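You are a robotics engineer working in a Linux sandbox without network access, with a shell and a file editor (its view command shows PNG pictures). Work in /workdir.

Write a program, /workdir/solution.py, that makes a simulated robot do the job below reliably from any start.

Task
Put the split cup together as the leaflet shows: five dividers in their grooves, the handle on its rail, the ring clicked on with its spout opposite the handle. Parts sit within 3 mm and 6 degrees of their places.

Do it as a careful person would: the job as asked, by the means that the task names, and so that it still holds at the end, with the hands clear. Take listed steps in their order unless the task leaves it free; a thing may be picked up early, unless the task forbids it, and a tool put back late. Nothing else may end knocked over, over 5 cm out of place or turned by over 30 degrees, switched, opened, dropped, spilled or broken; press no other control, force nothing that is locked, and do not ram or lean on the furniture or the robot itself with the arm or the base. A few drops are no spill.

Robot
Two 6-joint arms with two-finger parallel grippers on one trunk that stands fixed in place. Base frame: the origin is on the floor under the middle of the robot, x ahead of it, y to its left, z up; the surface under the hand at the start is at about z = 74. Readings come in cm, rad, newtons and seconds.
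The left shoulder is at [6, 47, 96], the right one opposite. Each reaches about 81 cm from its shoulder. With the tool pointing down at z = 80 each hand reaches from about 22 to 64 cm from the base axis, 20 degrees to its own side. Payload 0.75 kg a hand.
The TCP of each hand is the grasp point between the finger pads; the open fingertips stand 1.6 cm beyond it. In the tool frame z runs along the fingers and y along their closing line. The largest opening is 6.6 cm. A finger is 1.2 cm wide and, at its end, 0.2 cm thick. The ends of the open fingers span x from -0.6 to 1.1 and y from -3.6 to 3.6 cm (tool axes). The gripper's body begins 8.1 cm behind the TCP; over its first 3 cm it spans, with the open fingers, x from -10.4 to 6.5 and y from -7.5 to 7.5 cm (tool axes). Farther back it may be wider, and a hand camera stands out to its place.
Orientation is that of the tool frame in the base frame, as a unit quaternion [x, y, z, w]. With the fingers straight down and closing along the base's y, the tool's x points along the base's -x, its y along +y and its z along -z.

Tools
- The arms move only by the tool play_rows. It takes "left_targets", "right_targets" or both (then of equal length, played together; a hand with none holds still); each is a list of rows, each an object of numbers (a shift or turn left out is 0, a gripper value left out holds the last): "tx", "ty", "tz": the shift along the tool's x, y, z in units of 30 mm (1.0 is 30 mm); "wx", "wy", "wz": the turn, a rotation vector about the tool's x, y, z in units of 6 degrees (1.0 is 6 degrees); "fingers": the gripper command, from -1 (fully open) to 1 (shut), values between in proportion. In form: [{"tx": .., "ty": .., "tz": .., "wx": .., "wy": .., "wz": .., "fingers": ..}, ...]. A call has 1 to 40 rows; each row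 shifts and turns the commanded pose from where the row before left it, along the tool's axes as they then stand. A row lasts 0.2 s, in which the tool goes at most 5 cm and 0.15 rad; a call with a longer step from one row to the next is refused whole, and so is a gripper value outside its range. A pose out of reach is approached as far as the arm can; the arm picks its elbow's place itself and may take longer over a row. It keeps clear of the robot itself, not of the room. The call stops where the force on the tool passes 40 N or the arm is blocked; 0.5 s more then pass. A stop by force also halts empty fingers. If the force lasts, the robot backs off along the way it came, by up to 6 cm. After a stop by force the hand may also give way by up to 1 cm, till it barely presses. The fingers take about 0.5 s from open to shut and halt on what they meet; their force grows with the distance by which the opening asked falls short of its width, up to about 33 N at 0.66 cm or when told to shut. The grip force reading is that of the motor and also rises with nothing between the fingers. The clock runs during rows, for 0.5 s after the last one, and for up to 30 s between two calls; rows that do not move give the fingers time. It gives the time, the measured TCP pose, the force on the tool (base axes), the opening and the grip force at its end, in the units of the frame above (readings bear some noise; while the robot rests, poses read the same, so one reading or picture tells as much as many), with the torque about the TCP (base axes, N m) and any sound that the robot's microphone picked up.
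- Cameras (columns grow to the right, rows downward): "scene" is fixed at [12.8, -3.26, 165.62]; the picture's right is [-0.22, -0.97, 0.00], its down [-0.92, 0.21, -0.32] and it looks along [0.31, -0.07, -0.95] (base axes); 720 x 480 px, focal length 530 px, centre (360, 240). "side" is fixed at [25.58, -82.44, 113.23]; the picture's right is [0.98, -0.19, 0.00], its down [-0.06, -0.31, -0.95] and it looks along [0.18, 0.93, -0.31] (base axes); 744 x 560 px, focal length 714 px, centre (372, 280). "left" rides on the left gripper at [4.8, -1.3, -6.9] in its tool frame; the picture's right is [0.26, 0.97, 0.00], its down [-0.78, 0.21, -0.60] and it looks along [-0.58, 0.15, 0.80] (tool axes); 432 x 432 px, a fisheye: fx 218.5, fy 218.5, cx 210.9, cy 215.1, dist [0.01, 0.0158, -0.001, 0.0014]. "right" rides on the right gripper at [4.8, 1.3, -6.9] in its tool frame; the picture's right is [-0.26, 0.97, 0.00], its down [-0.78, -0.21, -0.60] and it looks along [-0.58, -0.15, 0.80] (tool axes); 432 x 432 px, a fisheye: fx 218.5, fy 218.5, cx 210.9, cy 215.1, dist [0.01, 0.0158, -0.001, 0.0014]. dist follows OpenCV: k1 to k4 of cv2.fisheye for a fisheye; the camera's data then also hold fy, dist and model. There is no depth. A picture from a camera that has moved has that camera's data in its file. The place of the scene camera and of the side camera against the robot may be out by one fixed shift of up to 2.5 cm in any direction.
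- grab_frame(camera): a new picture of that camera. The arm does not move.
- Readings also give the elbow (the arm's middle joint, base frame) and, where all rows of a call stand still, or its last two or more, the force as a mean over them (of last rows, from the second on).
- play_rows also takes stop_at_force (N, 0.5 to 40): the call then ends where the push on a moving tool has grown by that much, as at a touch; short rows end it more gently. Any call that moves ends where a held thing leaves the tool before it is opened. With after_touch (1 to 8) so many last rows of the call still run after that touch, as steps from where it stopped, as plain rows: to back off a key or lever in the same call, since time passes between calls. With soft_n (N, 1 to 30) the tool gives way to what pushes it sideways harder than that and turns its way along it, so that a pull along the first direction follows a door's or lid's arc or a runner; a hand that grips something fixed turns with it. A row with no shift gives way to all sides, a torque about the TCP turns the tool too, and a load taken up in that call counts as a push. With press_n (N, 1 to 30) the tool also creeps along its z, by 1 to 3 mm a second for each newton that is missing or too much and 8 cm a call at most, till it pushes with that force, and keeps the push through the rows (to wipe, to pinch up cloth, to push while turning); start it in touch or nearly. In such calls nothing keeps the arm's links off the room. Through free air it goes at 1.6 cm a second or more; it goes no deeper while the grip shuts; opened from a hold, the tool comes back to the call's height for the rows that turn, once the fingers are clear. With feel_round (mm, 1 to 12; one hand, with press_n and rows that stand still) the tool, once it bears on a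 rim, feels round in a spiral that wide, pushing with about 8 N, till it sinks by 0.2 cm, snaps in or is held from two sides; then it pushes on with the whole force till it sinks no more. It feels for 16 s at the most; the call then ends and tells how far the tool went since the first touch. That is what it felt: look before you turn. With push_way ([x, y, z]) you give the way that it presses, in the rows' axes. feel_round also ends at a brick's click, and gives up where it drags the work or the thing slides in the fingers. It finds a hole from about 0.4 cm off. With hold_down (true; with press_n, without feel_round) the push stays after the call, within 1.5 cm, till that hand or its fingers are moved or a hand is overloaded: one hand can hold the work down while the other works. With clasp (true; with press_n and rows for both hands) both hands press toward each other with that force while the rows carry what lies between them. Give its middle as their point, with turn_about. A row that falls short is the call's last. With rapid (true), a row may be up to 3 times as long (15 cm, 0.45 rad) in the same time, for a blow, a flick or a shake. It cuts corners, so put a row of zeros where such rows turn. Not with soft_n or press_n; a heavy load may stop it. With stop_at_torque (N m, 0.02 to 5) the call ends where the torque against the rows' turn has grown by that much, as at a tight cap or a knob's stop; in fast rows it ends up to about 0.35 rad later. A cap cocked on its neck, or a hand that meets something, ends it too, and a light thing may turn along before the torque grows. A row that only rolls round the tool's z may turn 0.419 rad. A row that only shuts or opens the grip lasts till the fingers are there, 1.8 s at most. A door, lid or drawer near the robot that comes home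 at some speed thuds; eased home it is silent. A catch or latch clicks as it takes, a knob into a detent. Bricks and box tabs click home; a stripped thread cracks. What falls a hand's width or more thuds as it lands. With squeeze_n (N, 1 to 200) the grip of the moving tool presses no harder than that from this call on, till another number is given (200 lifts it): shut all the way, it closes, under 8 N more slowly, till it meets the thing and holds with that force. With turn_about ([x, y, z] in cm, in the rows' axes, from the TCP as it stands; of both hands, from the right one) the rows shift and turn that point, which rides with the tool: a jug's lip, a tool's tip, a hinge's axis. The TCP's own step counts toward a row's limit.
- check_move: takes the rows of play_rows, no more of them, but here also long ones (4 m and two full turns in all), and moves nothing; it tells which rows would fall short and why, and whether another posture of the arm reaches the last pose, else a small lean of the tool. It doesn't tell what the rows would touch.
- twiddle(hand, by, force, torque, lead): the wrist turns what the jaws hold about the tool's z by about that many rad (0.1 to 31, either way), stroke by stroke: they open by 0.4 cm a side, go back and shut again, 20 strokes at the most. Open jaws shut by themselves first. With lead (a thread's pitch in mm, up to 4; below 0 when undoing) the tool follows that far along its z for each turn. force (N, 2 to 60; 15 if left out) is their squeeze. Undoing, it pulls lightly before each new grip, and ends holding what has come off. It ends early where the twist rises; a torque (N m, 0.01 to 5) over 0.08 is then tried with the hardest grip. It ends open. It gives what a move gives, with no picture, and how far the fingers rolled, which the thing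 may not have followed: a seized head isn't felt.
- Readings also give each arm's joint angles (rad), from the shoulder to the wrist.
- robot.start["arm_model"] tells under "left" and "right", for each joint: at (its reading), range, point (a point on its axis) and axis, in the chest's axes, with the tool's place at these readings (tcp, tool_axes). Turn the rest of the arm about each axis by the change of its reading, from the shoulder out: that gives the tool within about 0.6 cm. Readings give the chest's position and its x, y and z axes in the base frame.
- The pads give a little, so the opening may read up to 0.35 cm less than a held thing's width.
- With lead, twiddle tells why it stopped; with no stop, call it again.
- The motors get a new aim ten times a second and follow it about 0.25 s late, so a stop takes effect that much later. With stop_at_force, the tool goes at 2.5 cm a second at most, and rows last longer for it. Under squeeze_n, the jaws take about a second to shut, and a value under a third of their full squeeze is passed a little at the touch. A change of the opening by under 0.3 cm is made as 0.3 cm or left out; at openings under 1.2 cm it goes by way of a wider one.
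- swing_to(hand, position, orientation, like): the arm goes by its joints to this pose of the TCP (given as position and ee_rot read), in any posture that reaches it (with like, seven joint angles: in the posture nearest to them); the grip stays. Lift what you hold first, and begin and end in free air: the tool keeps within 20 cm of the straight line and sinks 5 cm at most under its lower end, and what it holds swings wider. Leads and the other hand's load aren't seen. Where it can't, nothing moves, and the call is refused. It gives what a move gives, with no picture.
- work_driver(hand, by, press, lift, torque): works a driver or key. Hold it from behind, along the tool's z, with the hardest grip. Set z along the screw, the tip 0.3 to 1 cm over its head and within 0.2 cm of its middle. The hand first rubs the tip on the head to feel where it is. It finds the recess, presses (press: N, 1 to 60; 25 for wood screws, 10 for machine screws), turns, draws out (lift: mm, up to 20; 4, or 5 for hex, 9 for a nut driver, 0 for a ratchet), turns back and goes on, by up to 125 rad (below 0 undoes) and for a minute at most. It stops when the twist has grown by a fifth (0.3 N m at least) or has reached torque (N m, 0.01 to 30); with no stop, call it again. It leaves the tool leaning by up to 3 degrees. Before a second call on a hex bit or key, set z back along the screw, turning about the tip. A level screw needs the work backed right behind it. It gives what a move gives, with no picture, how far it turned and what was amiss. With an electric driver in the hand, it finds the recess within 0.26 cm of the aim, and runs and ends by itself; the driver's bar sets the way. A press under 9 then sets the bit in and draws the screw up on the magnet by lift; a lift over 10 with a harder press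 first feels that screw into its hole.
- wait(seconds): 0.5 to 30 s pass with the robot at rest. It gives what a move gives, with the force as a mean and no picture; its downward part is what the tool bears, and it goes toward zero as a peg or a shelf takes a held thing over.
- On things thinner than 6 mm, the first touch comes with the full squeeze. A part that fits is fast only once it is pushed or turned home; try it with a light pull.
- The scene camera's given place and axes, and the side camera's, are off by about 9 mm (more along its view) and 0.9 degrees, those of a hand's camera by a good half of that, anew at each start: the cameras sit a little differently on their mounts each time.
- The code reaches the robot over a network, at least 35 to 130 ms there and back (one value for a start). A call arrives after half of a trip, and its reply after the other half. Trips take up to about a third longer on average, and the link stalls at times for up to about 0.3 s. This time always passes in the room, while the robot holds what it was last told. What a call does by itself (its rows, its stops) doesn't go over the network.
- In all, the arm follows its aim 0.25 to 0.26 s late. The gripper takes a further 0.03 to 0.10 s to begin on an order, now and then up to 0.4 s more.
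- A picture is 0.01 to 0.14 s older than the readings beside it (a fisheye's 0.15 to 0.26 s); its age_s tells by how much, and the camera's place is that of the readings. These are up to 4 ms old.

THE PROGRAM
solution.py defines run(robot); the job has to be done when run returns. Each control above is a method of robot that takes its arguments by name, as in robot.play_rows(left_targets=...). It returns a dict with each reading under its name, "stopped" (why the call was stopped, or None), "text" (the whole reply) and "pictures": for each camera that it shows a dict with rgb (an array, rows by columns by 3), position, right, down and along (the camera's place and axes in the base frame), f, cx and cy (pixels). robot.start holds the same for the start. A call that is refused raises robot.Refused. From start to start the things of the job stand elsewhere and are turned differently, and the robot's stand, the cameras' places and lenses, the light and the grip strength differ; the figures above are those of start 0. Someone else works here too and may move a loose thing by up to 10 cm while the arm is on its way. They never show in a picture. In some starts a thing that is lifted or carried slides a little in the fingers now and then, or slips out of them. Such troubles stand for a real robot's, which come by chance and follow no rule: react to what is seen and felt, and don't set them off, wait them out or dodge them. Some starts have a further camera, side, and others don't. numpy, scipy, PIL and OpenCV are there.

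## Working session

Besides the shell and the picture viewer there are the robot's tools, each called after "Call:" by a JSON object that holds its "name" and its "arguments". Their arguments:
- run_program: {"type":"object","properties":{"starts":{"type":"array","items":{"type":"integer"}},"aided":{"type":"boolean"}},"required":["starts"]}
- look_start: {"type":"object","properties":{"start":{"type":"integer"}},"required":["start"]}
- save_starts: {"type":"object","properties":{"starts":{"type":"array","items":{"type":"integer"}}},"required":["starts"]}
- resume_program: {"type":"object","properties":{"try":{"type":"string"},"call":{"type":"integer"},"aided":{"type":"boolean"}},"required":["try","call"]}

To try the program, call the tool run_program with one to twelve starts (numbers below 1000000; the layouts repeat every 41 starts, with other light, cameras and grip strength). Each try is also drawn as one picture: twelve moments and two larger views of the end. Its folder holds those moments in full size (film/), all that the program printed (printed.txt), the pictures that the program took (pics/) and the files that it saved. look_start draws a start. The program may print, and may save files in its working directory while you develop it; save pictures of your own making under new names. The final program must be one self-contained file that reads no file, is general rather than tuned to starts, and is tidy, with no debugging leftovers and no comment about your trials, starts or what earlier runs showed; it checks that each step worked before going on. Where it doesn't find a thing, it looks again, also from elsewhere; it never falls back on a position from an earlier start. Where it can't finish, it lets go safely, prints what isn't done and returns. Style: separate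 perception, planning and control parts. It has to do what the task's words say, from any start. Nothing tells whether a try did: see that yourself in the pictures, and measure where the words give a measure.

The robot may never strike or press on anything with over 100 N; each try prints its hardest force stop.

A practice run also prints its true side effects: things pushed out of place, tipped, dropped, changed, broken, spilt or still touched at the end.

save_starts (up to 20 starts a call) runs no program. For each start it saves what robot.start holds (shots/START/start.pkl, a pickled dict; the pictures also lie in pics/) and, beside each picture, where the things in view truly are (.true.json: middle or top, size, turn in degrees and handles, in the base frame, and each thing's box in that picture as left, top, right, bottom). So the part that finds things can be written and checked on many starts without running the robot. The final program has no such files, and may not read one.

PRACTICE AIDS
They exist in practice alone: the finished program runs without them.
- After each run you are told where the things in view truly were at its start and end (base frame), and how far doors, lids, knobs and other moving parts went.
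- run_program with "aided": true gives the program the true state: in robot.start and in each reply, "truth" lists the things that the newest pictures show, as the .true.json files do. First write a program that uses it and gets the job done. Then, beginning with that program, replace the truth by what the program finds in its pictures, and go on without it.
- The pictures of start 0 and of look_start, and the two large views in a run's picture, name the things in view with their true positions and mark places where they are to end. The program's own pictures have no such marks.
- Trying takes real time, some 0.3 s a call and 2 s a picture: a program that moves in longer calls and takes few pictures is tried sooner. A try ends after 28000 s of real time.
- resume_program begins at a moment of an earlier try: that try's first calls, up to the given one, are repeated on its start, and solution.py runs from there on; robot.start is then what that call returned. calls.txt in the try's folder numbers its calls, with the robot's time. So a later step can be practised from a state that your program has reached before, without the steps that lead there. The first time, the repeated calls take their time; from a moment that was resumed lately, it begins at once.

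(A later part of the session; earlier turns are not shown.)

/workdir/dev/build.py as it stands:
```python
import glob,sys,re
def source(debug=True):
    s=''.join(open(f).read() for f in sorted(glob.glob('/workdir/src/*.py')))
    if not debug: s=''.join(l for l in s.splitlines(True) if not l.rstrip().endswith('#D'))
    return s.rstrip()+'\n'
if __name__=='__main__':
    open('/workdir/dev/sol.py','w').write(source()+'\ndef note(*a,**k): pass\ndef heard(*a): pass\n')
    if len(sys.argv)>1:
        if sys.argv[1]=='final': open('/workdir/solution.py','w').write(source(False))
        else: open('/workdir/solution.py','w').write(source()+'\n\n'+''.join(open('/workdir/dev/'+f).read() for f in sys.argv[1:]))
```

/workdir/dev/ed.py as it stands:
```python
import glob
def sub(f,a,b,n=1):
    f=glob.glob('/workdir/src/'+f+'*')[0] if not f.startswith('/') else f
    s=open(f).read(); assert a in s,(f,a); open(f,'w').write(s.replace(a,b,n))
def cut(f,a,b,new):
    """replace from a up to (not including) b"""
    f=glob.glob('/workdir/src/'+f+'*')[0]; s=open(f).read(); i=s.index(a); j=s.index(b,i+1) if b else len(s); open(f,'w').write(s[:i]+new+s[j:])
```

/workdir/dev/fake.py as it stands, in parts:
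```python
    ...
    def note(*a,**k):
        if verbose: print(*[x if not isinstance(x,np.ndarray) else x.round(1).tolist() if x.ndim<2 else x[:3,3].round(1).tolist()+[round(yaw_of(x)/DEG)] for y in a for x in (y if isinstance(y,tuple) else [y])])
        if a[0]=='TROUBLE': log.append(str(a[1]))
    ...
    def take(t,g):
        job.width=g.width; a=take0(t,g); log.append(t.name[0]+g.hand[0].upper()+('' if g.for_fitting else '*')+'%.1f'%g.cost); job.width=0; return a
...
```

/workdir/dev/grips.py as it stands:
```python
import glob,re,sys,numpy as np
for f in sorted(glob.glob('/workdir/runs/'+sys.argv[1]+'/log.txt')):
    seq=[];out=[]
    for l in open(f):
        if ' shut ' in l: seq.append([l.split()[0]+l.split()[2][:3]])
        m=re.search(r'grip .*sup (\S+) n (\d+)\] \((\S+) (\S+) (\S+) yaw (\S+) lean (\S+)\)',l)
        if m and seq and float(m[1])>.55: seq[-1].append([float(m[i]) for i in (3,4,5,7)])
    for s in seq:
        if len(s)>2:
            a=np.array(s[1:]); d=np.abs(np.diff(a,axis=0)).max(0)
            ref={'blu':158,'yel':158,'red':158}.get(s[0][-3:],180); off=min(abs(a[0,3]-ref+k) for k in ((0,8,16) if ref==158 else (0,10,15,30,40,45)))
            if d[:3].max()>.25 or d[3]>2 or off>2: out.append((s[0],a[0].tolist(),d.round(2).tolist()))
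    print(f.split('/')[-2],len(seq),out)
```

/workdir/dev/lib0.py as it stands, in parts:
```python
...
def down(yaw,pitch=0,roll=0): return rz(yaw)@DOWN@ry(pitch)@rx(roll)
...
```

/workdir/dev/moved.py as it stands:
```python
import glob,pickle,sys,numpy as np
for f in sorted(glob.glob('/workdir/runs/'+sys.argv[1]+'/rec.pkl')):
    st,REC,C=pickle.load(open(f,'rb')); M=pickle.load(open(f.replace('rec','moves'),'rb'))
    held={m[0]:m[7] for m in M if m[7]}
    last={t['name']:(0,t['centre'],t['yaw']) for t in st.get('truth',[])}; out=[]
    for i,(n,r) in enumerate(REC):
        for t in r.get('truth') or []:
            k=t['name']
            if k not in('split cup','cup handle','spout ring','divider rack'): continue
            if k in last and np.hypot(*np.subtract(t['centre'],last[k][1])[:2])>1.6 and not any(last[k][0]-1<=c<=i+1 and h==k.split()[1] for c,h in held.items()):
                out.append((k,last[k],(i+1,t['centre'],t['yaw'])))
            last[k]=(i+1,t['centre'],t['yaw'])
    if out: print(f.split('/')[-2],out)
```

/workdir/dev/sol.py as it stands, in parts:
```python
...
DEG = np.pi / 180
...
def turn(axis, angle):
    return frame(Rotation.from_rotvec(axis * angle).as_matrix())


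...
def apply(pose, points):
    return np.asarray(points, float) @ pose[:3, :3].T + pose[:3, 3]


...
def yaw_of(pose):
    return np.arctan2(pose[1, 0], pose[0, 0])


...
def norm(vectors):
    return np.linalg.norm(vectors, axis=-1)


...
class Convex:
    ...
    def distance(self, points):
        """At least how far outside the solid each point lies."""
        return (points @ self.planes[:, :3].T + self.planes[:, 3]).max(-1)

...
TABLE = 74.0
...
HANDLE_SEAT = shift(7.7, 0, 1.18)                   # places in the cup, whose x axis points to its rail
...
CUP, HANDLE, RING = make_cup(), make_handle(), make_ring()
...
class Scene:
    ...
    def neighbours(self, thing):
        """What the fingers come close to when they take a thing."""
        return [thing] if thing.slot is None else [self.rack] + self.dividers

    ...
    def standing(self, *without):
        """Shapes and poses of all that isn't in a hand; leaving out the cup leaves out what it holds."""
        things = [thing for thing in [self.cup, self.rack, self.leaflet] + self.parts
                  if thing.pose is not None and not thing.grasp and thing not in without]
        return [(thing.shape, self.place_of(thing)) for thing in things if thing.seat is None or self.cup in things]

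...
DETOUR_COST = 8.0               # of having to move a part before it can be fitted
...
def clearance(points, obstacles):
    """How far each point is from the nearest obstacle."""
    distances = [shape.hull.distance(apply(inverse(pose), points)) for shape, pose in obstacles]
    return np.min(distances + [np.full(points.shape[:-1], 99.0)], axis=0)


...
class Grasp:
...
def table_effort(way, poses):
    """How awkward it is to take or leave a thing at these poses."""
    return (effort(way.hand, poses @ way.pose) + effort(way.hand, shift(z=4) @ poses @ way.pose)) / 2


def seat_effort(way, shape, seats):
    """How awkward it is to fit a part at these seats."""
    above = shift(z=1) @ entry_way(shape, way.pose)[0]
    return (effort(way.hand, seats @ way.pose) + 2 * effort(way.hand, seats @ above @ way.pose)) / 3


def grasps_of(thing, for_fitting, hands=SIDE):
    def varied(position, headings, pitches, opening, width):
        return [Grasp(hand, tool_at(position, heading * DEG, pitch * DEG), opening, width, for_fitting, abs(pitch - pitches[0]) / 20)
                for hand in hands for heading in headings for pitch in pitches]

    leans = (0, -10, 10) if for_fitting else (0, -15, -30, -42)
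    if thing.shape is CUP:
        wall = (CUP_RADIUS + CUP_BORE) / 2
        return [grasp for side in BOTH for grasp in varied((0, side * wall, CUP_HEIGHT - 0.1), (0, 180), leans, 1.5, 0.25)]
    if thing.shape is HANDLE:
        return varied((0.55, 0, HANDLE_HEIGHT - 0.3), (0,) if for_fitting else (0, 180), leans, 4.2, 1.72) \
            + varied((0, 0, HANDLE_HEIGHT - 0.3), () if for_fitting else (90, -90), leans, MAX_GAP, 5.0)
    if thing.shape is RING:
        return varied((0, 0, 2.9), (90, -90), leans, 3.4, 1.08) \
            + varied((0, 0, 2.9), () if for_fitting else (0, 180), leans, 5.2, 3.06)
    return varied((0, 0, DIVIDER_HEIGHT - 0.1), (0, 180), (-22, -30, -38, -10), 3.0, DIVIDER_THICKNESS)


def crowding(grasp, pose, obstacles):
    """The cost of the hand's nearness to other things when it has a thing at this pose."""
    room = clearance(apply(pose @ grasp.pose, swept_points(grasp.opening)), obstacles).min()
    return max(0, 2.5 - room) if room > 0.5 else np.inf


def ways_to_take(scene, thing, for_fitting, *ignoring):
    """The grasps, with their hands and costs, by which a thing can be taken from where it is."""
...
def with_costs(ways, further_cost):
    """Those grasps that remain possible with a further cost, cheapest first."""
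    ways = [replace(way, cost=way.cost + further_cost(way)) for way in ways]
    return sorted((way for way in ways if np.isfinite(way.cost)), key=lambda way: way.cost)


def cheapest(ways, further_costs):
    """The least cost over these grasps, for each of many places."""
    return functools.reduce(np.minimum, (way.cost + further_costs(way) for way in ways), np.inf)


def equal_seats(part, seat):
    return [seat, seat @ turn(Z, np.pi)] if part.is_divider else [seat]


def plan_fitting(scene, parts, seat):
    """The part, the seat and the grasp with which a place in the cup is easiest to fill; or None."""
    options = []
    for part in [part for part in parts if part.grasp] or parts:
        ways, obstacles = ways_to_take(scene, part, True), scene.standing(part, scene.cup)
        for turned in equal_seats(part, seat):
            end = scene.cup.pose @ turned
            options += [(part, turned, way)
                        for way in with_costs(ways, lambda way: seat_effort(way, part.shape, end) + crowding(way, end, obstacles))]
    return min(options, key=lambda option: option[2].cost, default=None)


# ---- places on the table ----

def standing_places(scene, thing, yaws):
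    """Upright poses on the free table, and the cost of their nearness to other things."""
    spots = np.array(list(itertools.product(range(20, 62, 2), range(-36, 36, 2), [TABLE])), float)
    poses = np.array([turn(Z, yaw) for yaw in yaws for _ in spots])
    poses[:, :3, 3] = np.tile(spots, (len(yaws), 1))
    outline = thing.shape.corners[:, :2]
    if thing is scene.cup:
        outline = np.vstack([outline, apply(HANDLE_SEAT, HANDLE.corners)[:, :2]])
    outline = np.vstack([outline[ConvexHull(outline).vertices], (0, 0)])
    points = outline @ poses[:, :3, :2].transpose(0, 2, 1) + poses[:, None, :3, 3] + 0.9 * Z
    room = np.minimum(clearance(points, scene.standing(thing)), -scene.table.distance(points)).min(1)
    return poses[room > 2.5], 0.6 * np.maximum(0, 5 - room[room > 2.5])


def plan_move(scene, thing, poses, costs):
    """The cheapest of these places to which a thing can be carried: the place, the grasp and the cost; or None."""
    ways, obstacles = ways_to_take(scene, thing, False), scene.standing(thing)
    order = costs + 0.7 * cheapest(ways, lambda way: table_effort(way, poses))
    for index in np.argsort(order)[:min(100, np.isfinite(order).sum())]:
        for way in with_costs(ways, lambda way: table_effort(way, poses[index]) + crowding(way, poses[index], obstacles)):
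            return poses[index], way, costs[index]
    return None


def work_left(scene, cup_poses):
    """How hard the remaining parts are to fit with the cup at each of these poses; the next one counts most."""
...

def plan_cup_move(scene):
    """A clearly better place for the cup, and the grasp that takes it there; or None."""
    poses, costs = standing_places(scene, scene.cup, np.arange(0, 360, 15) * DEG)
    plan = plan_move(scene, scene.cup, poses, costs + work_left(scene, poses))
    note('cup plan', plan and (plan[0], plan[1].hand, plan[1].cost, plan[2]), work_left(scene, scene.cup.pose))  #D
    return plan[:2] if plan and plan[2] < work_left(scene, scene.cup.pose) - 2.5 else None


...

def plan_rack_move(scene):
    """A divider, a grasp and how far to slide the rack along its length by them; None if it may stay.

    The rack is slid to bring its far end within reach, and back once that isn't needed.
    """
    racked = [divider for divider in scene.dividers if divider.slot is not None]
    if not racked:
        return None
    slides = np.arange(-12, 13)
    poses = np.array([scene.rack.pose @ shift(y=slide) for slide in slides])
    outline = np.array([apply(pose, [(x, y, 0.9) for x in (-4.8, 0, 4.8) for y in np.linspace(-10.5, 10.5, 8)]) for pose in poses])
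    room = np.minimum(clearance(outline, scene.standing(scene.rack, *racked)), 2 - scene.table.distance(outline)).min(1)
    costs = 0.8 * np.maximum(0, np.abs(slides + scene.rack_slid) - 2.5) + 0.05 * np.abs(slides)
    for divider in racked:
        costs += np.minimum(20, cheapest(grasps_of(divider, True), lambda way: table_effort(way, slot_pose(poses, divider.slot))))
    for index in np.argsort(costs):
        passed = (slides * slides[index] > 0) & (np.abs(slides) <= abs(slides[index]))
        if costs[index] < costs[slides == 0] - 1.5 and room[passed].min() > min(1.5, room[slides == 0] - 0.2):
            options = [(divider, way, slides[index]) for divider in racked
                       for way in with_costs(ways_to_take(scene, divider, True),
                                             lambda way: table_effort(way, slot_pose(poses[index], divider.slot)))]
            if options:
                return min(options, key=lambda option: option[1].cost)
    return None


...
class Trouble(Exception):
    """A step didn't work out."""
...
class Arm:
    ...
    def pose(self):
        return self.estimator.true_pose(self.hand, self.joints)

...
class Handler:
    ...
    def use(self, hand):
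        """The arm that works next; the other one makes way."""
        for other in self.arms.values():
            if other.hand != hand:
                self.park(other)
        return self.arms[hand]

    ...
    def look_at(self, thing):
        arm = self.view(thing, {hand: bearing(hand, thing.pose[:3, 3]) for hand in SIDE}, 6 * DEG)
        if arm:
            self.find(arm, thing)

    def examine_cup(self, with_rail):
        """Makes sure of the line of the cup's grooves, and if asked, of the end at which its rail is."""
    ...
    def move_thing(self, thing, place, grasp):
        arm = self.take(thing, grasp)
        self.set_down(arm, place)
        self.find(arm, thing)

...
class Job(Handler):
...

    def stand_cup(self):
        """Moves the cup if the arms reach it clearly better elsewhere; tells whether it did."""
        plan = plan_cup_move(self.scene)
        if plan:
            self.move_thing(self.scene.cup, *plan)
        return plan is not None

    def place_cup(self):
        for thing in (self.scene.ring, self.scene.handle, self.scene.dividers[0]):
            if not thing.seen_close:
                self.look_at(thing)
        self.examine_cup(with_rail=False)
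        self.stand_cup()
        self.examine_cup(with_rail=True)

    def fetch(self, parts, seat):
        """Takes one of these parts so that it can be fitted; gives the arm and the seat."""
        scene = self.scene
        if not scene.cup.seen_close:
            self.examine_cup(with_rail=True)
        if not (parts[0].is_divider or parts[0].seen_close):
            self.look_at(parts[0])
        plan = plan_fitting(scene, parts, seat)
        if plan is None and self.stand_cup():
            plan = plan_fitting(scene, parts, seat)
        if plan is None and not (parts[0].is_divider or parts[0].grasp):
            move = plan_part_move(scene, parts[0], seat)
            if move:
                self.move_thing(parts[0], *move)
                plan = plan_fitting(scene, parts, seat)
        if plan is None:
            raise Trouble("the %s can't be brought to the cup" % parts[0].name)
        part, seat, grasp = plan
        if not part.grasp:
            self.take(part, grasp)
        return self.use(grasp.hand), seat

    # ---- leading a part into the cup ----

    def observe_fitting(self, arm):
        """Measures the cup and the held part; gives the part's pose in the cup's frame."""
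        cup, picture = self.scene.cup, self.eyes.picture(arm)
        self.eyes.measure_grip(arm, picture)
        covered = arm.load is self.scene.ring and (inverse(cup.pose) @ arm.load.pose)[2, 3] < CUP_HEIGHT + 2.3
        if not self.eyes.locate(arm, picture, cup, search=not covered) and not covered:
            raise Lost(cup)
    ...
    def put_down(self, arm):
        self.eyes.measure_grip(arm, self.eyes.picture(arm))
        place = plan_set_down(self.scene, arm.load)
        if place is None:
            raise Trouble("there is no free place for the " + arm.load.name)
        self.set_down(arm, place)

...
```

View /workdir/runs/021_start9/film.png

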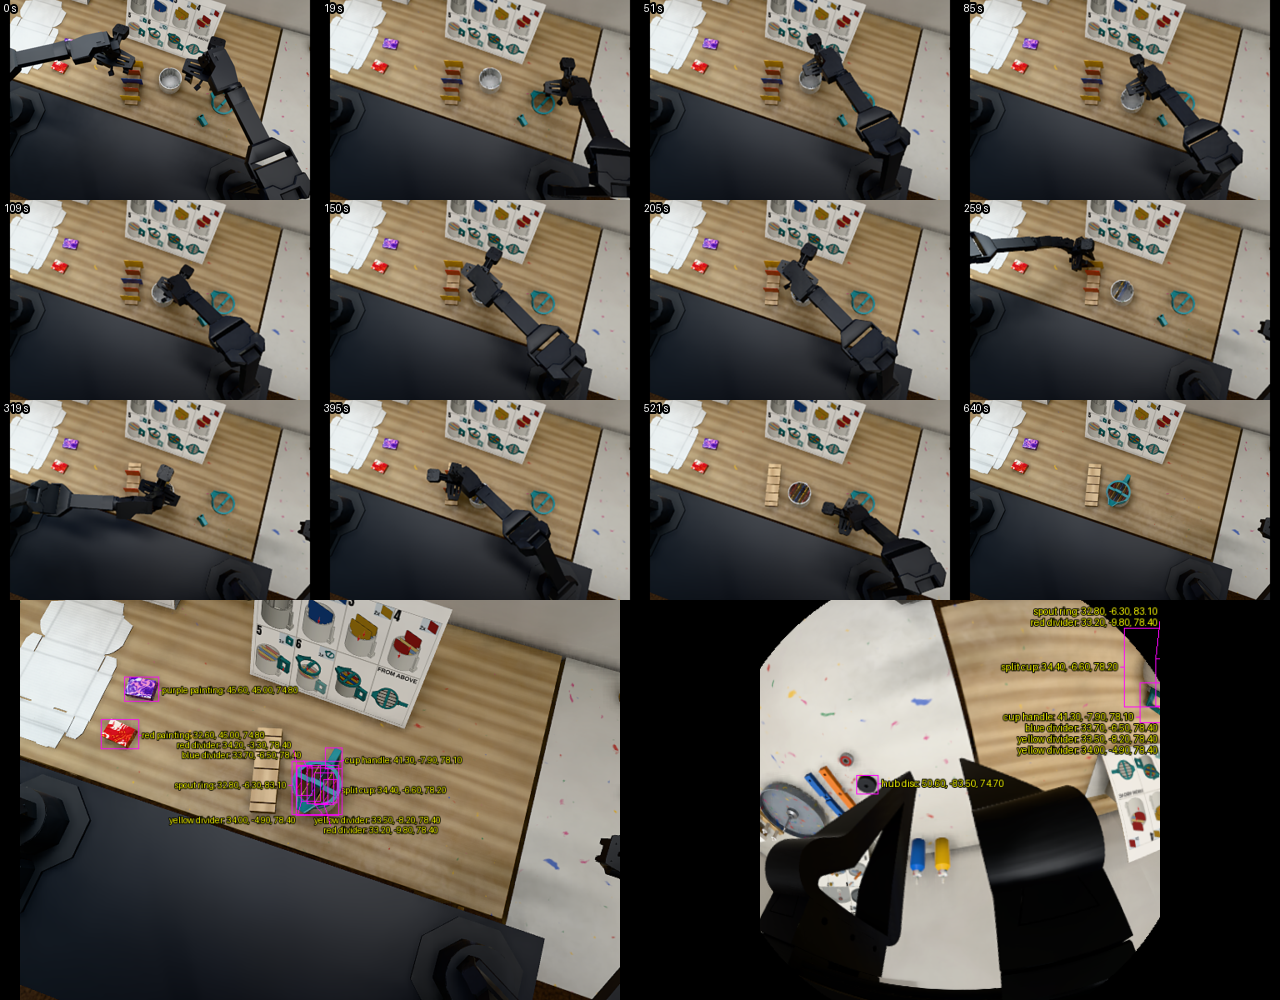

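```bash
cd /workdir/dev; grep -h "TROUBLE\|held back\|REPLY" ../runs/021_*/log.txt | cut -c1-150 | sort | uniq -c | sort -rn | head -50; python3 moved.py '021*' | head -30; python3 grips.py '021*' | tail -20; cat ../runs/021_start9/printed.txt
```

```text
      2 c278 REPLY None {'heard': 'snap'} 1.09
      1 c46 held back 0.41 [4.2, -8.4, 21.3]
      1 c45 held back 0.45 [-0.9, 0.2, 17.5]
      1 c41 held back 0.44 [0.5, 0.2, 5.9]
      1 c355 REPLY None {'heard': 'snap'} 1.10
      1 c34 TROUBLE the cup has to be taken another way
      1 c313 REPLY None {'heard': 'snap'} 1.08
      1 c308 REPLY None {'heard': 'snap'} 1.09
      1 c304 REPLY None {'heard': 'snap'} 1.08
      1 c300 REPLY None {'heard': 'snap'} 1.10
      1 c295 REPLY None {'heard': 'snap'} 1.10
      1 c288 REPLY None {'heard': 'snap'} 1.09
      1 c273 held back 0.44 [-0.7, -0.6, 12.4]
      1 c272 held back 0.48 [-1.8, -1.6, 7.9]
      1 c272 TROUBLE the ring has to be taken another way
      1 c268 REPLY None {'heard': 'snap'} 1.07
      1 c263 held back 0.42 [-0.5, -0.1, 4.6]
      1 c262 REPLY None {'heard': 'snap'} 1.11
      1 c257 REPLY None {'heard': 'snap'} 1.09
      1 c228 TROUBLE the ring has to be taken another way
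021_start0 [('spout ring', (222, [42.1, -28.7, 75.3], 179.0), (223, [49.8, -34.6, 75.3], -180.0))]
021_start10 [('spout ring', (269, [39.1, -26.9, 75.3], 73.0), (270, [45.9, -29.4, 75.3], 74.0))]
021_start11 [('split cup', (45, [40.2, 9.8, 78.2], -91.0), (46, [43.8, 3.8, 78.2], -92.0)), ('cup handle', (268, [42.8, -5.3, 81.0], -96.0), (269, [41.4, -17.6, 81.6], -92.0))]
021_start2 [('cup handle', (44, [38.1, -1.9, 76.9], 159.0), (45, [38.8, -4.8, 76.9], 159.0)), ('divider rack', (79, [52.4, 20.4, 75.1], -92.0), (80, [50.7, 20.5, 75.1], -92.0))]
021_start24 [('divider rack', (58, [48.0, 15.0, 75.1], -122.0), (59, [45.5, 16.5, 75.1], -123.0))]
021_start9 [('split cup', (27, [42.2, -9.1, 78.2], 43.0), (28, [33.5, -12.9, 78.2], 42.0))]
021_start0 7 [('c101yel', [2.88, -0.02, 7.23, 157.8], [0.51, 0.02, 0.37, 1.7]), ('c134red', [2.96, -0.01, 7.46, 160.5], [0.03, 0.0, 0.02, 0.2])]
021_start10 8 [('c58blu', [3.01, 0.02, 7.16, 157.9], [0.62, 0.01, 0.39, 6.7])]
021_start11 9 [('c33cup', [2.23, 4.96, 8.08, 165.0], [2.4, 0.0, 0.95, 11.2]), ('c201red', [2.81, -0.03, 7.41, 158.3], [0.43, 0.12, 0.32, 4.1]), ('c288rin', [-0.03, -0.01, 3.67, 175.3], [0.01, 0.01, 0.02, 0.2])]
021_start13 8 []
021_start2 9 [('c38cup', [0.38, -4.86, 8.38, 179.3], [0.88, 0.03, 0.4, 7.2]), ('c223red', [2.2, 0.07, 7.61, 161.1], [0.03, 0.01, 0.01, 0.2])]
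021_start24 10 []
021_start3 9 [('c57blu', [1.23, 0.01, 7.77, 170.4], [0.01, 0.02, 0.01, 0.2]), ('c87yel', [3.05, 0.02, 7.37, 158.0], [0.04, 0.04, 0.33, 0.5]), ('c120yel', [1.35, 0.02, 7.71, 170.0], [0.05, 0.01, 0.01, 1.0]), ('c192red', [1.13, 0.01, 7.68, 170.2], [0.05, 0.01, 0.01, 0.3]), ('c281rin', [-0.06, 0.01, 2.97, 179.9], [0.04, 0.01, 0.26, 0.9])]
021_start4 8 [('c34cup', [0.34, 5.02, 8.42, 179.8], [0.25, 0.08, 0.5, 1.9])]
021_start6 8 []
021_start7 8 []
021_start8 7 [('c37blu', [2.83, 0.02, 7.31, 158.1], [0.1, 0.05, 1.07, 1.0])]
021_start9 9 [('c143yel', [4.53, 0.04, 6.72, 143.2], [1.2, 0.05, 1.36, 13.3])]
trouble: the cup has to be taken another way
calls 360 t 639.7 cpu 62
```

```bash
cd /workdir/dev; sed -n 1,75p ../runs/021_start2/log.txt | cut -c1-170
```

```text
c3 mount left [sup 0.99 n 169]
c7 mount right [sup 0.99 n 171]
c9 rack 0.73 (51.00 21.25 74.00 yaw -92.0 lean 0.0)
c9 spot cup [sup 0.99 n 207] (48.14 5.77 74.05 yaw 24.0 lean 0.0)
c9 spot ring [sup 0.99 n 702] (43.45 -15.76 74.41 yaw -67.3 lean 0.2)
c9 spot handle [sup 0.88 n 79] (36.59 -0.71 74.01 yaw 159.0 lean 0.2)
c12 locate ring [sup 0.97 n 658] #1
c15 locate handle [sup 0.96 n 192] #2
c19 rack 0.80 (52.75 20.50 74.00 yaw -98.0 lean 0.0)
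c19 locate blue divider [sup 0.89 n 102] #3
c22 locate cup [sup 0.95 n 234] #4
c22 examine left 0 -0.18 2.70 0.92
c26 locate cup [sup 0.91 n 210] #5
c26 examine right 180 -0.48 3.96 1.57
c26 cup plan (32.00 2.00 74.00 yaw -60.0 lean 0.0) left 0.31 13.70 65.17
c31 locate cup [sup 0.94 n 163] #6
c31 approach cup left 6 0.36
c36 locate cup [sup 0.88 n 142] #7
c36 approach cup left 2.60 0.16
c38 shut cup 0.23 0.11 <-0.02 0.08 0.11 | -0.3 0.1 0.1>
c41    TRUTH split cup (49.6, 5.0, 81.2, 17.0, 1, 76.9, 85.6)
c41 grip cup [sup 0.74 n 75] (0.38 -4.86 8.38 yaw 179.2 lean 179.3) #8
c44    TRUTH split cup (32.7, 0.9, 83.8, -68.0, 8, 78.6, 89.1)
c44    TRUTH cup handle (38.1, -1.9, 76.9, 159.0, 0, 74.0, 79.8)
c44 grip cup [sup 0.62 n 54] (-0.50 -4.89 7.98 yaw 179.2 lean 172.1) #9
c45 held back 0.45 [-0.9, 0.2, 17.5]
c46 held back 0.41 [4.2, -8.4, 21.3]
c47 set down 0.43 74.21
c51    TRUTH split cup (32.2, 1.6, 78.2, -66.0, 0, 74.0, 82.5)
c51    TRUTH cup handle (38.8, -4.8, 76.9, 159.0, 0, 74.0, 79.8)
c51 locate cup [sup 0.67 n 90] #10
c55 locate cup [sup 0.87 n 211] #11
c55 examine right 0 1.10 3.24 0.71
c60 locate cup [sup 0.89 n 218] #12
c60 examine left 180 0.23 4.09 0.73
c63 locate cup [sup 0.96 n 232] #13
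c63 examine left 50 0.36 4.45 0.60
c68 locate cup [sup 0.86 n 209] #14
c68 examine right 0 0.46 5.37 1.23
c73 locate blue divider [sup 0.89 n 109] #15
c73 approach blue divider left 6 0.44
c77 locate blue divider [sup 0.75 n 88] #16
c77 approach blue divider left 2.60 0.22
c79 shut blue divider 0.13 -0.13 <-0.03 0.19 -0.10 | -0.4 -0.0 0.1>
c84    TRUTH blue divider (50.5, 20.7, 78.5, -92.0, 3, 74.6, 82.5)
c84    TRUTH yellow divider (59.3, 20.3, 78.5, -92.0, 3, 74.6, 82.5)
c84    TRUTH yellow divider (42.5, 20.8, 78.5, -92.0, 3, 74.6, 82.5)
c84    TRUTH red divider (46.3, 20.7, 78.5, -92.0, 4, 74.6, 82.5)
c84    TRUTH red divider (54.7, 20.4, 78.5, -92.0, 4, 74.6, 82.5)
c84    TRUTH divider rack (50.7, 20.5, 75.1, -92.0, 0, 74.0, 76.2)
c84 rack 0.84 (50.52 20.53 74.00 yaw -92.0 lean 0.0)
c84 locate blue divider [sup 0.95 n 110] #17
c87 locate blue divider [sup 0.92 n 115] #18
c87 approach blue divider left 6 0.21
c91 locate blue divider [sup 0.68 n 78] #19
c91 approach blue divider left 2.60 0.15
c93 shut blue divider 0.13 0.06 <-0.08 -0.15 0.09 | 0.2 -0.1 0.0>
c98    TRUTH blue divider (32.4, 1.7, 90.7, -66.0, 7, 86.2, 95.2)
c98    TRUTH yellow divider (42.5, 20.8, 78.5, -92.0, 4, 74.6, 82.5)
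c98 grip blue divider [sup 0.82 n 92] (2.86 0.01 7.34 yaw 180.0 lean 157.9) #20
c98 locate cup [sup 0.98 n 219] #21
c101    TRUTH blue divider (31.8, 1.9, 88.3, -66.0, 8, 83.8, 92.9)
c101 grip blue divider [sup 0.77 n 86] (2.86 0.01 7.33 yaw 180.0 lean 157.9) #22
c101 locate cup [sup 0.94 n 213] #23
c106    TRUTH blue divider (31.9, 1.8, 87.9, -66.0, 7, 83.4, 92.4)
c106 grip blue divider [sup 0.88 n 99] (2.86 0.01 7.33 yaw 180.0 lean 157.9) #24
c106 locate cup [sup 0.93 n 210] #25
c106 hover [0.06, 0.06] 0.05
c109    TRUTH split cup (32.2, 1.4, 78.2, -66.0, 0, 74.0, 82.5)
c109    TRUTH blue divider (31.9, 2.0, 84.0, -66.0, 0, 80.1, 88.0)
c109 grip blue divider [sup 0.74 n 65] (2.86 0.02 7.33 yaw 180.0 lean 157.9) #26
c109 locate cup [sup 0.84 n 180] #27
c109 entered 0.13 <-0.10 -0.06 0.10 | -0.3 0.0 0.1> [0.1, 0.07]
c110 down -0.17 [0.0, -0.9, 1.3]
c114    TRUTH split cup (32.1, 1.3, 78.2, -66.0, 0, 74.0, 82.5)
```

```bash
cd /workdir/dev; cat > /tmp/e.py <<'EOF'
from ed import *
cut('40','def standing_places','def plan_move','''def footprint(corners):
    """Points round and within the shadow that these corners cast straight down."""
    loop = corners[ConvexHull(corners[:, :2]).vertices, :2]
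    loop = np.vstack([loop, loop[0]])
    run = np.r_[0, np.cumsum(norm(np.diff(loop, axis=0)))]
    rim = np.stack([np.interp(np.arange(0, run[-1], 1.4), run, column) for column in loop.T], -1)
    return np.vstack([rim, rim[::4] / 2])


def standing_places(scene, thing, yaws):
    """Upright poses on the free table, and the cost of their nearness to other things."""
    spots = np.array(list(itertools.product(range(20, 62, 2), range(-36, 36, 2), [TABLE])), float)
    poses = np.array([turn(Z, yaw) for yaw in yaws for _ in spots])
    poses[:, :3, 3] = np.tile(spots, (len(yaws), 1))
    corners = thing.shape.corners
    if thing is scene.cup:
        corners = np.vstack([corners, apply(HANDLE_SEAT, HANDLE.corners)])
    points = footprint(corners) @ poses[:, :3, :2].transpose(0, 2, 1) + poses[:, None, :3, 3] + 0.9 * Z
    room = np.minimum(clearance(points, scene.standing(thing)), -scene.table.distance(points)).min(1)
    return poses[room > 2], 0.6 * np.maximum(0, 5 - room[room > 2]) + 4 * np.maximum(0, 2.8 - room[room > 2])


''')
EOF
python3 /tmp/e.py 2>&1 || (cp /tmp/e.py . && python3 e.py); python3 build.py h_log.py; (timeout 560 python3 fake.py 'range(40)' '[0,1]' > /tmp/a.txt) & (timeout 560 python3 fake.py 'range(40)' '[2,3]' > /tmp/b.txt); wait; cat /tmp/a.txt /tmp/b.txt
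```

```text
Traceback (most recent call last):
  File "/tmp/e.py", line 1, in <module>
    from ed import *
ModuleNotFoundError: No module named 'ed'
38 0 True cR*0.5 bL2.2 yR0.8 yL1.3 rR0.9 rL2.0 hL*2.9 the handle can't be brought to the cup hR*3.1 hR0.4 rR0.5 [38.0, -8.0] -44 9s
11 1 False moved ring cL*2.1 bL0.8 yL0.8 yL1.3 rL0.7 rL0.8 hR1.6 the ring can't be brought to the cup [40.0, 9.0] -89 18s
20 1 False moved cup bR1.2 yR1.2 yR1.8 rR1.5 rR1.4 hR*0.1 the handle can't be brought to the cup hR*0.0 the handle can't be brought to the cup hR*0.0 the handle can't be brought to the cup hR*0.0 the handle can't be brought to the cup hR*0.0 the handle can't be brought to the cup hR*0.0 the handle can't be brought to the cup [50.0, -15.0] -41 21s
38 1 False moved handle cR*0.5 bL2.3 yR0.8 yL1.7 rR0.9 rL2.1 the handle can't be brought to the cup [38.0, -8.0] -44 16s
bad 3
38 2 False moved handle cR*0.5 bL2.0 yR0.8 yL1.3 rR0.9 rL2.0 the handle can't be brought to the cup [38.0, -8.0] -42 18s
38 3 False moved ring cL*3.4 bL0.3 yL0.2 yL0.3 rL0.3 hL*4.1 hL0.5 the ring can't be brought to the cup [46.0, 29.0] 0 20s
bad 2
```

```bash
cd /workdir/dev; rm -f e.py; cat > why.py <<'EOF'
import sys,fake,sol
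from sol import *
s,seed=int(sys.argv[1]),int(sys.argv[2])
orig=sol.plan_fitting; done=[]
def pf(scene,parts,seat):
    r=orig(scene,parts,seat)
    if r is None and len(done)<int(sys.argv[3]):
        done.append(1); part=parts[0]
        print('---',part.name,[(t.name,t.pose[:2,3].round().tolist(),round(yaw_of(t.pose)/DEG)) for t in (scene.cup,scene.ring,scene.handle,scene.rack,scene.leaflet) if t.pose is not None and t.seat is None])
        ob=scene.standing(*scene.neighbours(part)); ob2=scene.standing(part,scene.cup); end=scene.cup.pose@seat
        for g in grasps_of(part,True):
            v=[table_effort(g,part.pose),crowding(g,part.pose,ob),seat_effort(g,part.shape,end),crowding(g,end,ob2)]
            if np.isfinite(v[0]) or np.isfinite(v[2]): print(g.hand,round(yaw_of(g.pose)/DEG),round(g.cost,1),np.round(v,1))
        print('move',[(g.hand,round(g.cost,1)) for g in ways_to_take(scene,part,False)][:4],'cup',[(g.hand,round(g.cost,1)) for g in ways_to_take(scene,scene.cup,False)][:4])
    return r
sol.plan_fitting=pf
def n(*a,**k):
    if a[0]=='cup plan': print(a[0],a[1] and (a[1][0][:2,3],yaw_of(a[1][0])/DEG,a[1][1:]),a[2])
print(fake.dry(s,seed,False)[1][:14])
EOF
python3 why.py 38 0 3; python3 why.py 38 1 1;  python3 why.py 38 3 3; python3 why.py 11 1 1; python3 why.py 20 1 2
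```

```text
--- handle [('cup', [38.0, -8.0], -44), ('ring', [58.0, -22.0], -144), ('handle', [60.0, 14.0], -167), ('rack', [42.0, 6.0], -75)]
right 180 0.0 [inf 0.  0.4 0. ]
right 180 0.5 [inf 0.  0.4 0. ]
right 180 0.5 [inf 0.  0.3 0. ]
move [('left', np.float64(2.0)), ('left', np.float64(2.0)), ('left', np.float64(2.9)), ('left', np.float64(2.9))] cup [('right', np.float64(0.4)), ('right', np.float64(0.4)), ('right', np.float64(0.4)), ('right', np.float64(0.5))]
--- handle [('cup', [38.0, -8.0], -44), ('ring', [58.0, -22.0], -144), ('handle', [48.0, -3.0], 102), ('rack', [42.0, 6.0], -75)]
right 180 0.0 [inf 1.  0.4 0. ]
right 180 0.5 [inf 1.5 0.4 0. ]
right 180 0.5 [inf 0.7 0.3 0. ]
move [('left', np.float64(2.3)), ('right', np.float64(2.7)), ('right', np.float64(2.9)), ('left', np.float64(3.0))] cup [('right', np.float64(0.4)), ('right', np.float64(0.4)), ('right', np.float64(0.4)), ('right', np.float64(0.5))]
--- handle [('cup', [38.0, -8.0], -44), ('ring', [58.0, -22.0], -144), ('handle', [48.0, -3.0], 102), ('rack', [42.0, 6.0], -75)]
right 180 0.0 [inf 1.  0.4 0. ]
right 180 0.5 [inf 1.5 0.4 0. ]
right 180 0.5 [inf 0.7 0.3 0. ]
move [('left', np.float64(2.3)), ('right', np.float64(2.7)), ('right', np.float64(2.9)), ('left', np.float64(3.0))] cup [('right', np.float64(0.4)), ('right', np.float64(0.4)), ('right', np.float64(0.4)), ('right', np.float64(0.5))]
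['cR*0.5', 'bL2.2', 'yR0.8', 'yL1.3', 'rR0.9', 'rL2.0', 'hL*2.9', "the handle can't be brought to the cup", 'hR*3.1', 'hR0.4', 'rR0.5']
--- handle [('cup', [38.0, -8.0], -44), ('ring', [58.0, -22.0], -144), ('handle', [65.0, 9.0], -167), ('rack', [42.0, 6.0], -75)]
right 180 0.0 [inf 0.  0.4 0. ]
right 180 0.5 [inf 0.  0.4 0. ]
right 180 0.5 [inf 0.  0.3 0. ]
move [] cup [('right', np.float64(0.4)), ('right', np.float64(0.4)), ('right', np.float64(0.4)), ('right', np.float64(0.5))]
['moved handle', 'cR*0.5', 'bL2.3', 'yR0.8', 'yL1.7', 'rR0.9', 'rL2.1', "the handle can't be brought to the cup", "the handle can't be brought to the cup", "the handle can't be brought to the cup", "the handle can't be brought to the cup", "the handle can't be brought to the cup", "the handle can't be brought to the cup"]
--- handle [('cup', [46.0, 29.0], 0), ('ring', [64.0, -20.0], -144), ('handle', [60.0, 14.0], -167), ('rack', [42.0, 6.0], -75)]
left 180 0.0 [inf  0.  0.  0.]
left 180 0.5 [inf  0.  0.  0.]
left 180 0.5 [inf 0.  0.1 0. ]
move [('left', np.float64(2.0)), ('left', np.float64(2.0)), ('left', np.float64(2.9)), ('left', np.float64(2.9))] cup [('left', np.float64(0.0)), ('left', np.float64(0.0)), ('left', np.float64(0.8)), ('left', np.float64(0.9))]
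--- ring [('cup', [46.0, 29.0], 0), ('ring', [64.0, -20.0], -144), ('rack', [42.0, 6.0], -75)]
left -90 0.0 [inf 0.  0.6 0. ]
left -90 0.5 [inf 0.  0.7 0. ]
left -90 0.5 [inf 0.  0.5 0. ]
left 90 0.0 [inf 0.  0.2 0. ]
left 90 0.5 [inf 0.  0.2 0. ]
left 90 0.5 [inf 0.  0.2 0. ]
move [('right', np.float64(1.5)), ('right', np.float64(3.2))] cup [('left', np.float64(0.0)), ('left', np.float64(0.0)), ('left', np.float64(0.8)), ('left', np.float64(0.9))]
--- ring [('cup', [46.0, 29.0], 0), ('ring', [64.0, -20.0], -144), ('rack', [42.0, 6.0], -75)]
left -90 0.0 [inf 0.  0.6 0. ]
left -90 0.5 [inf 0.  0.7 0. ]
left -90 0.5 [inf 0.  0.5 0. ]
left 90 0.0 [inf 0.  0.2 0. ]
left 90 0.5 [inf 0.  0.2 0. ]
left 90 0.5 [inf 0.  0.2 0. ]
move [('right', np.float64(1.5)), ('right', np.float64(3.2))] cup [('left', np.float64(0.0)), ('left', np.float64(0.0)), ('left', np.float64(0.8)), ('left', np.float64(0.9))]
['moved ring', 'cL*3.4', 'bL0.3', 'yL0.2', 'yL0.3', 'rL0.3', 'rL0.3', 'hL*4.1', 'hL0.5', "the ring can't be brought to the cup", "the ring can't be brought to the cup", "the ring can't be brought to the cup", "the ring can't be brought to the cup", "the ring can't be brought to the cup"]
--- ring [('cup', [40.0, 9.0], -89), ('ring', [58.0, -12.0], -127), ('rack', [54.0, 27.0], -98)]
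left -90 0.0 [inf 0.  0.1 0. ]
left -90 0.5 [inf 0.  0.1 0. ]
left -90 0.5 [inf 0.  0.2 0. ]
left 90 0.0 [inf 0.  0.8 0. ]
left 90 0.5 [inf 0.  0.9 0. ]
left 90 0.5 [inf 0.  0.7 0. ]
move [('right', np.float64(1.6)), ('right', np.float64(3.2))] cup [('left', np.float64(0.1)), ('left', np.float64(0.1)), ('left', np.float64(0.9)), ('left', np.float64(0.9))]
['moved ring', 'cL*2.1', 'bL0.8', 'yL0.8', 'yL1.3', 'rL0.7', 'rL0.8', 'hR1.6', "the ring can't be brought to the cup", "the ring can't be brought to the cup", "the ring can't be brought to the cup", "the ring can't be brought to the cup", "the ring can't be brought to the cup", "the ring can't be brought to the cup"]
--- handle [('cup', [50.0, -15.0], -41), ('ring', [35.0, -38.0], 14), ('handle', [28.0, -7.0], 110), ('rack', [32.0, 15.0], -104), ('leaflet', [67.0, -18.0], -95)]
right 180 0.0 [0.1 0.  0.6 inf]
right 180 0.5 [0.2 0.  0.4 inf]
right 180 0.5 [0.1 0.  inf inf]
move [('right', np.float64(0.1)), ('right', np.float64(0.1)), ('left', np.float64(0.3)), ('left', np.float64(0.8))] cup [('right', np.float64(0.3)), ('right', np.float64(0.5)), ('right', np.float64(1.2)), ('right', np.float64(1.4))]
--- handle [('cup', [50.0, -15.0], -41), ('ring', [35.0, -38.0], 14), ('handle', [28.0, -8.0], 62), ('rack', [32.0, 15.0], -104), ('leaflet', [67.0, -18.0], -95)]
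left 180 0.5 [0.9 0.  inf inf]
right 180 0.0 [0.  0.  0.6 inf]
right 180 0.5 [0.  0.  0.4 inf]
right 180 0.5 [ 0.  0. inf inf]
move [('right', np.float64(0.0)), ('right', np.float64(0.4)), ('right', np.float64(0.4)), ('right', np.float64(0.8))] cup [('right', np.float64(0.3)), ('right', np.float64(0.5)), ('right', np.float64(1.2)), ('right', np.float64(1.4))]
['moved cup', 'bR1.2', 'yR1.2', 'yR1.8', 'rR1.5', 'rR1.4', 'hR*0.1', "the handle can't be brought to the cup", 'hR*0.0', "the handle can't be brought to the cup", 'hR*0.0', "the handle can't be brought to the cup", 'hR*0.0', "the handle can't be brought to the cup"]
```

```bash
cd /workdir/dev; cat > e.py <<'EOF'
from ed import *
cut('40','def plan_cup_move','def plan_rack_move','''def plan_cup_move(scene, forced):
    """A clearly better place for the cup, and the grasp that takes it there; or None."""
    poses, costs = standing_places(scene, scene.cup, np.arange(0, 360, 15) * DEG)
    if forced:
        costs += 3 * np.maximum(0, 6 - norm((poses - scene.cup.pose)[:, :2, 3]))
    plan = plan_move(scene, scene.cup, poses, costs + work_left(scene, poses))
    note('cup plan', plan and (plan[0], plan[1].hand, plan[1].cost, plan[2]), work_left(scene, scene.cup.pose))  #D
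    return plan[:2] if plan and (forced or plan[2] < work_left(scene, scene.cup.pose) - 2.5) else None


def plan_part_move(scene, part, seat):
    """A place from which a part can be fitted, or else handed on, and the grasp that takes it there; or None."""
    poses, costs = standing_places(scene, part, np.arange(0, 360, 20) * DEG)
    ways = ways_to_seat(scene, part, seat, grasps_of(part, True))
    onward = grasps_of(part, False, {way.hand for way in ways})
    direct, by_stages = (cheapest(grasps, lambda way: table_effort(way, poses)) for grasps in (ways, onward))
    costs += np.minimum(direct, DETOUR_COST + by_stages) + 0.02 * norm((poses - part.pose)[:, :2, 3])
    plan = plan_move(scene, part, poses, costs)
    return plan and plan[:2]


''')
cut('40','def plan_fitting','# ---- places on the table','''def ways_to_seat(scene, part, seat, ways):
    """Those of these grasps with which a part can be fitted at a seat."""
    end, obstacles = scene.cup.pose @ seat, scene.standing(part, scene.cup)
    return with_costs(ways, lambda way: seat_effort(way, part.shape, end) + crowding(way, end, obstacles))


def plan_fitting(scene, parts, seat):
    """The part, the seat and the grasp with which a place in the cup is easiest to fill; or None."""
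    options = []
    for part in [part for part in parts if part.grasp] or parts:
        ways = ways_to_take(scene, part, True)
        options += [(part, turned, way) for turned in equal_seats(part, seat) for way in ways_to_seat(scene, part, turned, ways)]
    return min(options, key=lambda option: option[2].cost, default=None)


''')
sub('40','''    if thing.shape is HANDLE:
        return varied(''','''    if thing.shape is HANDLE:
        leans += () if for_fitting else (-54,)
        return varied(''')
cut('60','    def stand_cup','    def place_cup','''    def stand_cup(self, forced=False):
        """Moves the cup if the arms reach it clearly better elsewhere; tells whether it did."""
        plan = plan_cup_move(self.scene, forced)
        if plan:
            self.move_thing(self.scene.cup, *plan)
        return plan is not None

''')
cut('60','    def fetch','    # ---- leading a part','''    def rearrange(self, part, seat):
        """Moves the cup or a part that can't be fitted as they stand; tells whether there was a way to."""
        if self.stand_cup():
            return True
        if part.grasp and not part.is_divider:
            self.put_down(self.arms[part.grasp.hand])
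            return True
        move = None if part.is_divider else plan_part_move(self.scene, part, seat)
        if move:
            self.move_thing(part, *move)
        return move is not None or self.stand_cup(forced=True)

    def fetch(self, parts, seat):
        """Takes one of these parts so that it can be fitted; gives the arm and the seat."""
        scene = self.scene
        if not scene.cup.seen_close:
            self.examine_cup(with_rail=True)
        if not (parts[0].is_divider or parts[0].seen_close):
            self.look_at(parts[0])
        for _ in range(4):
            plan = plan_fitting(scene, parts, seat)
            if plan:
                part, seat, grasp = plan
                if not part.grasp:
                    self.take(part, grasp)
                return self.use(grasp.hand), seat
            if not self.rearrange(parts[0], seat):
                break
        raise Trouble("the %s can't be brought to the cup" % parts[0].name)

''')
EOF
python3 e.py; python3 build.py h_log.py; (timeout 570 python3 fake.py '[2,8,11,20,38,24,30,36]' 'range(0,7)' > /tmp/a.txt) & (timeout 570 python3 fake.py 'range(40)' '[4,5]' > /tmp/b.txt); wait; cat /tmp/a.txt /tmp/b.txt
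```

```text
11 1 False moved ring cL*2.1 bL0.8 yL0.8 yL1.3 rL0.7 rL0.8 hR1.6 rR*3.2 rR*4.7 the ring can't be brought to the cup rR*4.7 the ring can't be brought to the cup rR*4.7 the ring can't be brought to the cup rR*4.7 the ring can't be brought to the cup rR*4.7 the ring can't be brought to the cup rR*4.7 the ring can't be brought to the cup [40.0, 9.0] -89 51s
38 1 False moved handle cR*0.5 bL2.3 yR0.8 yL1.7 rR0.9 rL2.1 cR*0.5 cR*0.0 cR*0.1 the handle can't be brought to the cup cR*0.0 cR*0.1 cR*0.0 the handle can't be brought to the cup cR*0.1 cR*0.0 the handle can't be brought to the cup cR*0.1 cR*0.0 cR*0.1 the handle can't be brought to the cup cR*0.1 cR*0.0 cR*0.1 the handle can't be brough [41.0, -37.0] -13 92s
38 2 False moved handle cR*0.5 bL2.0 yR0.8 yL1.3 rR0.9 rL2.0 cR*0.5 cR*0.0 cR*0.1 the handle can't be brought to the cup cR*0.1 the handle can't be brought to the cup cR*0.0 cR*0.1 the handle can't be brought to the cup cR*0.1 cR*0.0 cR*0.1 the handle can't be brought to the cup cR*0.1 cR*0.0 cR*0.1 the handle can't be brought to the cup c [40.0, -31.0] -1 96s
bad 3
bad 0
```

```bash
cd /workdir/dev; timeout 200 python3 why.py 11 1 4 & timeout 200 python3 why.py 38 2 1 > /tmp/a.txt; wait; cat /tmp/a.txt
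```

```text
--- ring [('cup', [40.0, 9.0], -89), ('ring', [58.0, -12.0], -127), ('rack', [54.0, 27.0], -98)]
left -90 0.0 [inf 0.  0.1 0. ]
left -90 0.5 [inf 0.  0.1 0. ]
left -90 0.5 [inf 0.  0.2 0. ]
left 90 0.0 [inf 0.  0.8 0. ]
left 90 0.5 [inf 0.  0.9 0. ]
left 90 0.5 [inf 0.  0.7 0. ]
move [('right', np.float64(1.6)), ('right', np.float64(3.2))] cup [('left', np.float64(0.1)), ('left', np.float64(0.1)), ('left', np.float64(0.9)), ('left', np.float64(0.9))]
--- ring [('cup', [40.0, 9.0], -89), ('ring', [52.0, 0.0], -139), ('rack', [54.0, 27.0], -98)]
left -90 0.0 [inf 0.1 0.1 0. ]
left -90 0.5 [inf 1.  0.1 0. ]
left -90 0.5 [inf 0.  0.2 0. ]
left 90 0.0 [inf 0.  0.8 0. ]
left 90 0.5 [inf 0.  0.9 0. ]
left 90 0.5 [inf 1.9 0.7 0. ]
move [('right', np.float64(3.1))] cup [('left', np.float64(0.1)), ('left', np.float64(0.1)), ('left', np.float64(0.9)), ('left', np.float64(0.9))]
--- ring [('cup', [40.0, 9.0], -89), ('ring', [52.0, 1.0], -139), ('rack', [54.0, 27.0], -98)]
left -90 0.0 [inf 0.2 0.1 0. ]
left -90 0.5 [inf 1.1 0.1 0. ]
left -90 0.5 [inf 0.  0.2 0. ]
left 90 0.0 [inf 0.  0.8 0. ]
left 90 0.5 [inf 0.  0.9 0. ]
left 90 0.5 [inf 1.9 0.7 0. ]
move [('right', np.float64(3.1))] cup [('left', np.float64(0.1)), ('left', np.float64(0.1)), ('left', np.float64(0.9)), ('left', np.float64(0.9))]
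--- ring [('cup', [40.0, 9.0], -89), ('ring', [52.0, -0.0], -142), ('rack', [54.0, 27.0], -98)]
left -90 0.0 [inf 0.  0.1 0. ]
left -90 0.5 [inf 0.8 0.1 0. ]
left -90 0.5 [inf 0.  0.2 0. ]
left 90 0.0 [inf 0.  0.8 0. ]
left 90 0.5 [inf 0.  0.9 0. ]
left 90 0.5 [inf 1.9 0.7 0. ]
move [('right', np.float64(3.1))] cup [('left', np.float64(0.1)), ('left', np.float64(0.1)), ('left', np.float64(0.9)), ('left', np.float64(0.9))]
['moved ring', 'cL*2.1', 'bL0.8', 'yL0.8', 'yL1.3', 'rL0.7', 'rL0.8', 'hR1.6', 'rR*3.2', 'rR*4.7', 'rR*4.7', 'rR*4.7', "the ring can't be brought to the cup", 'rR*4.7']
--- handle [('cup', [38.0, -8.0], -42), ('ring', [58.0, -22.0], -144), ('handle', [69.0, 11.0], -167), ('rack', [42.0, 6.0], -75)]
right 180 0.0 [inf 0.  0.3 0. ]
right 180 0.5 [inf 0.  0.4 0. ]
right 180 0.5 [inf 0.  0.3 0. ]
move [] cup [('right', np.float64(0.4)), ('right', np.float64(0.4)), ('right', np.float64(0.4)), ('right', np.float64(0.5))]
['moved handle', 'cR*0.5', 'bL2.0', 'yR0.8', 'yL1.3', 'rR0.9', 'rL2.0', 'cR*0.5', 'cR*0.0', 'cR*0.1', 'cR*0.1', "the handle can't be brought to the cup", 'cR*0.1', 'cR*0.1']
```

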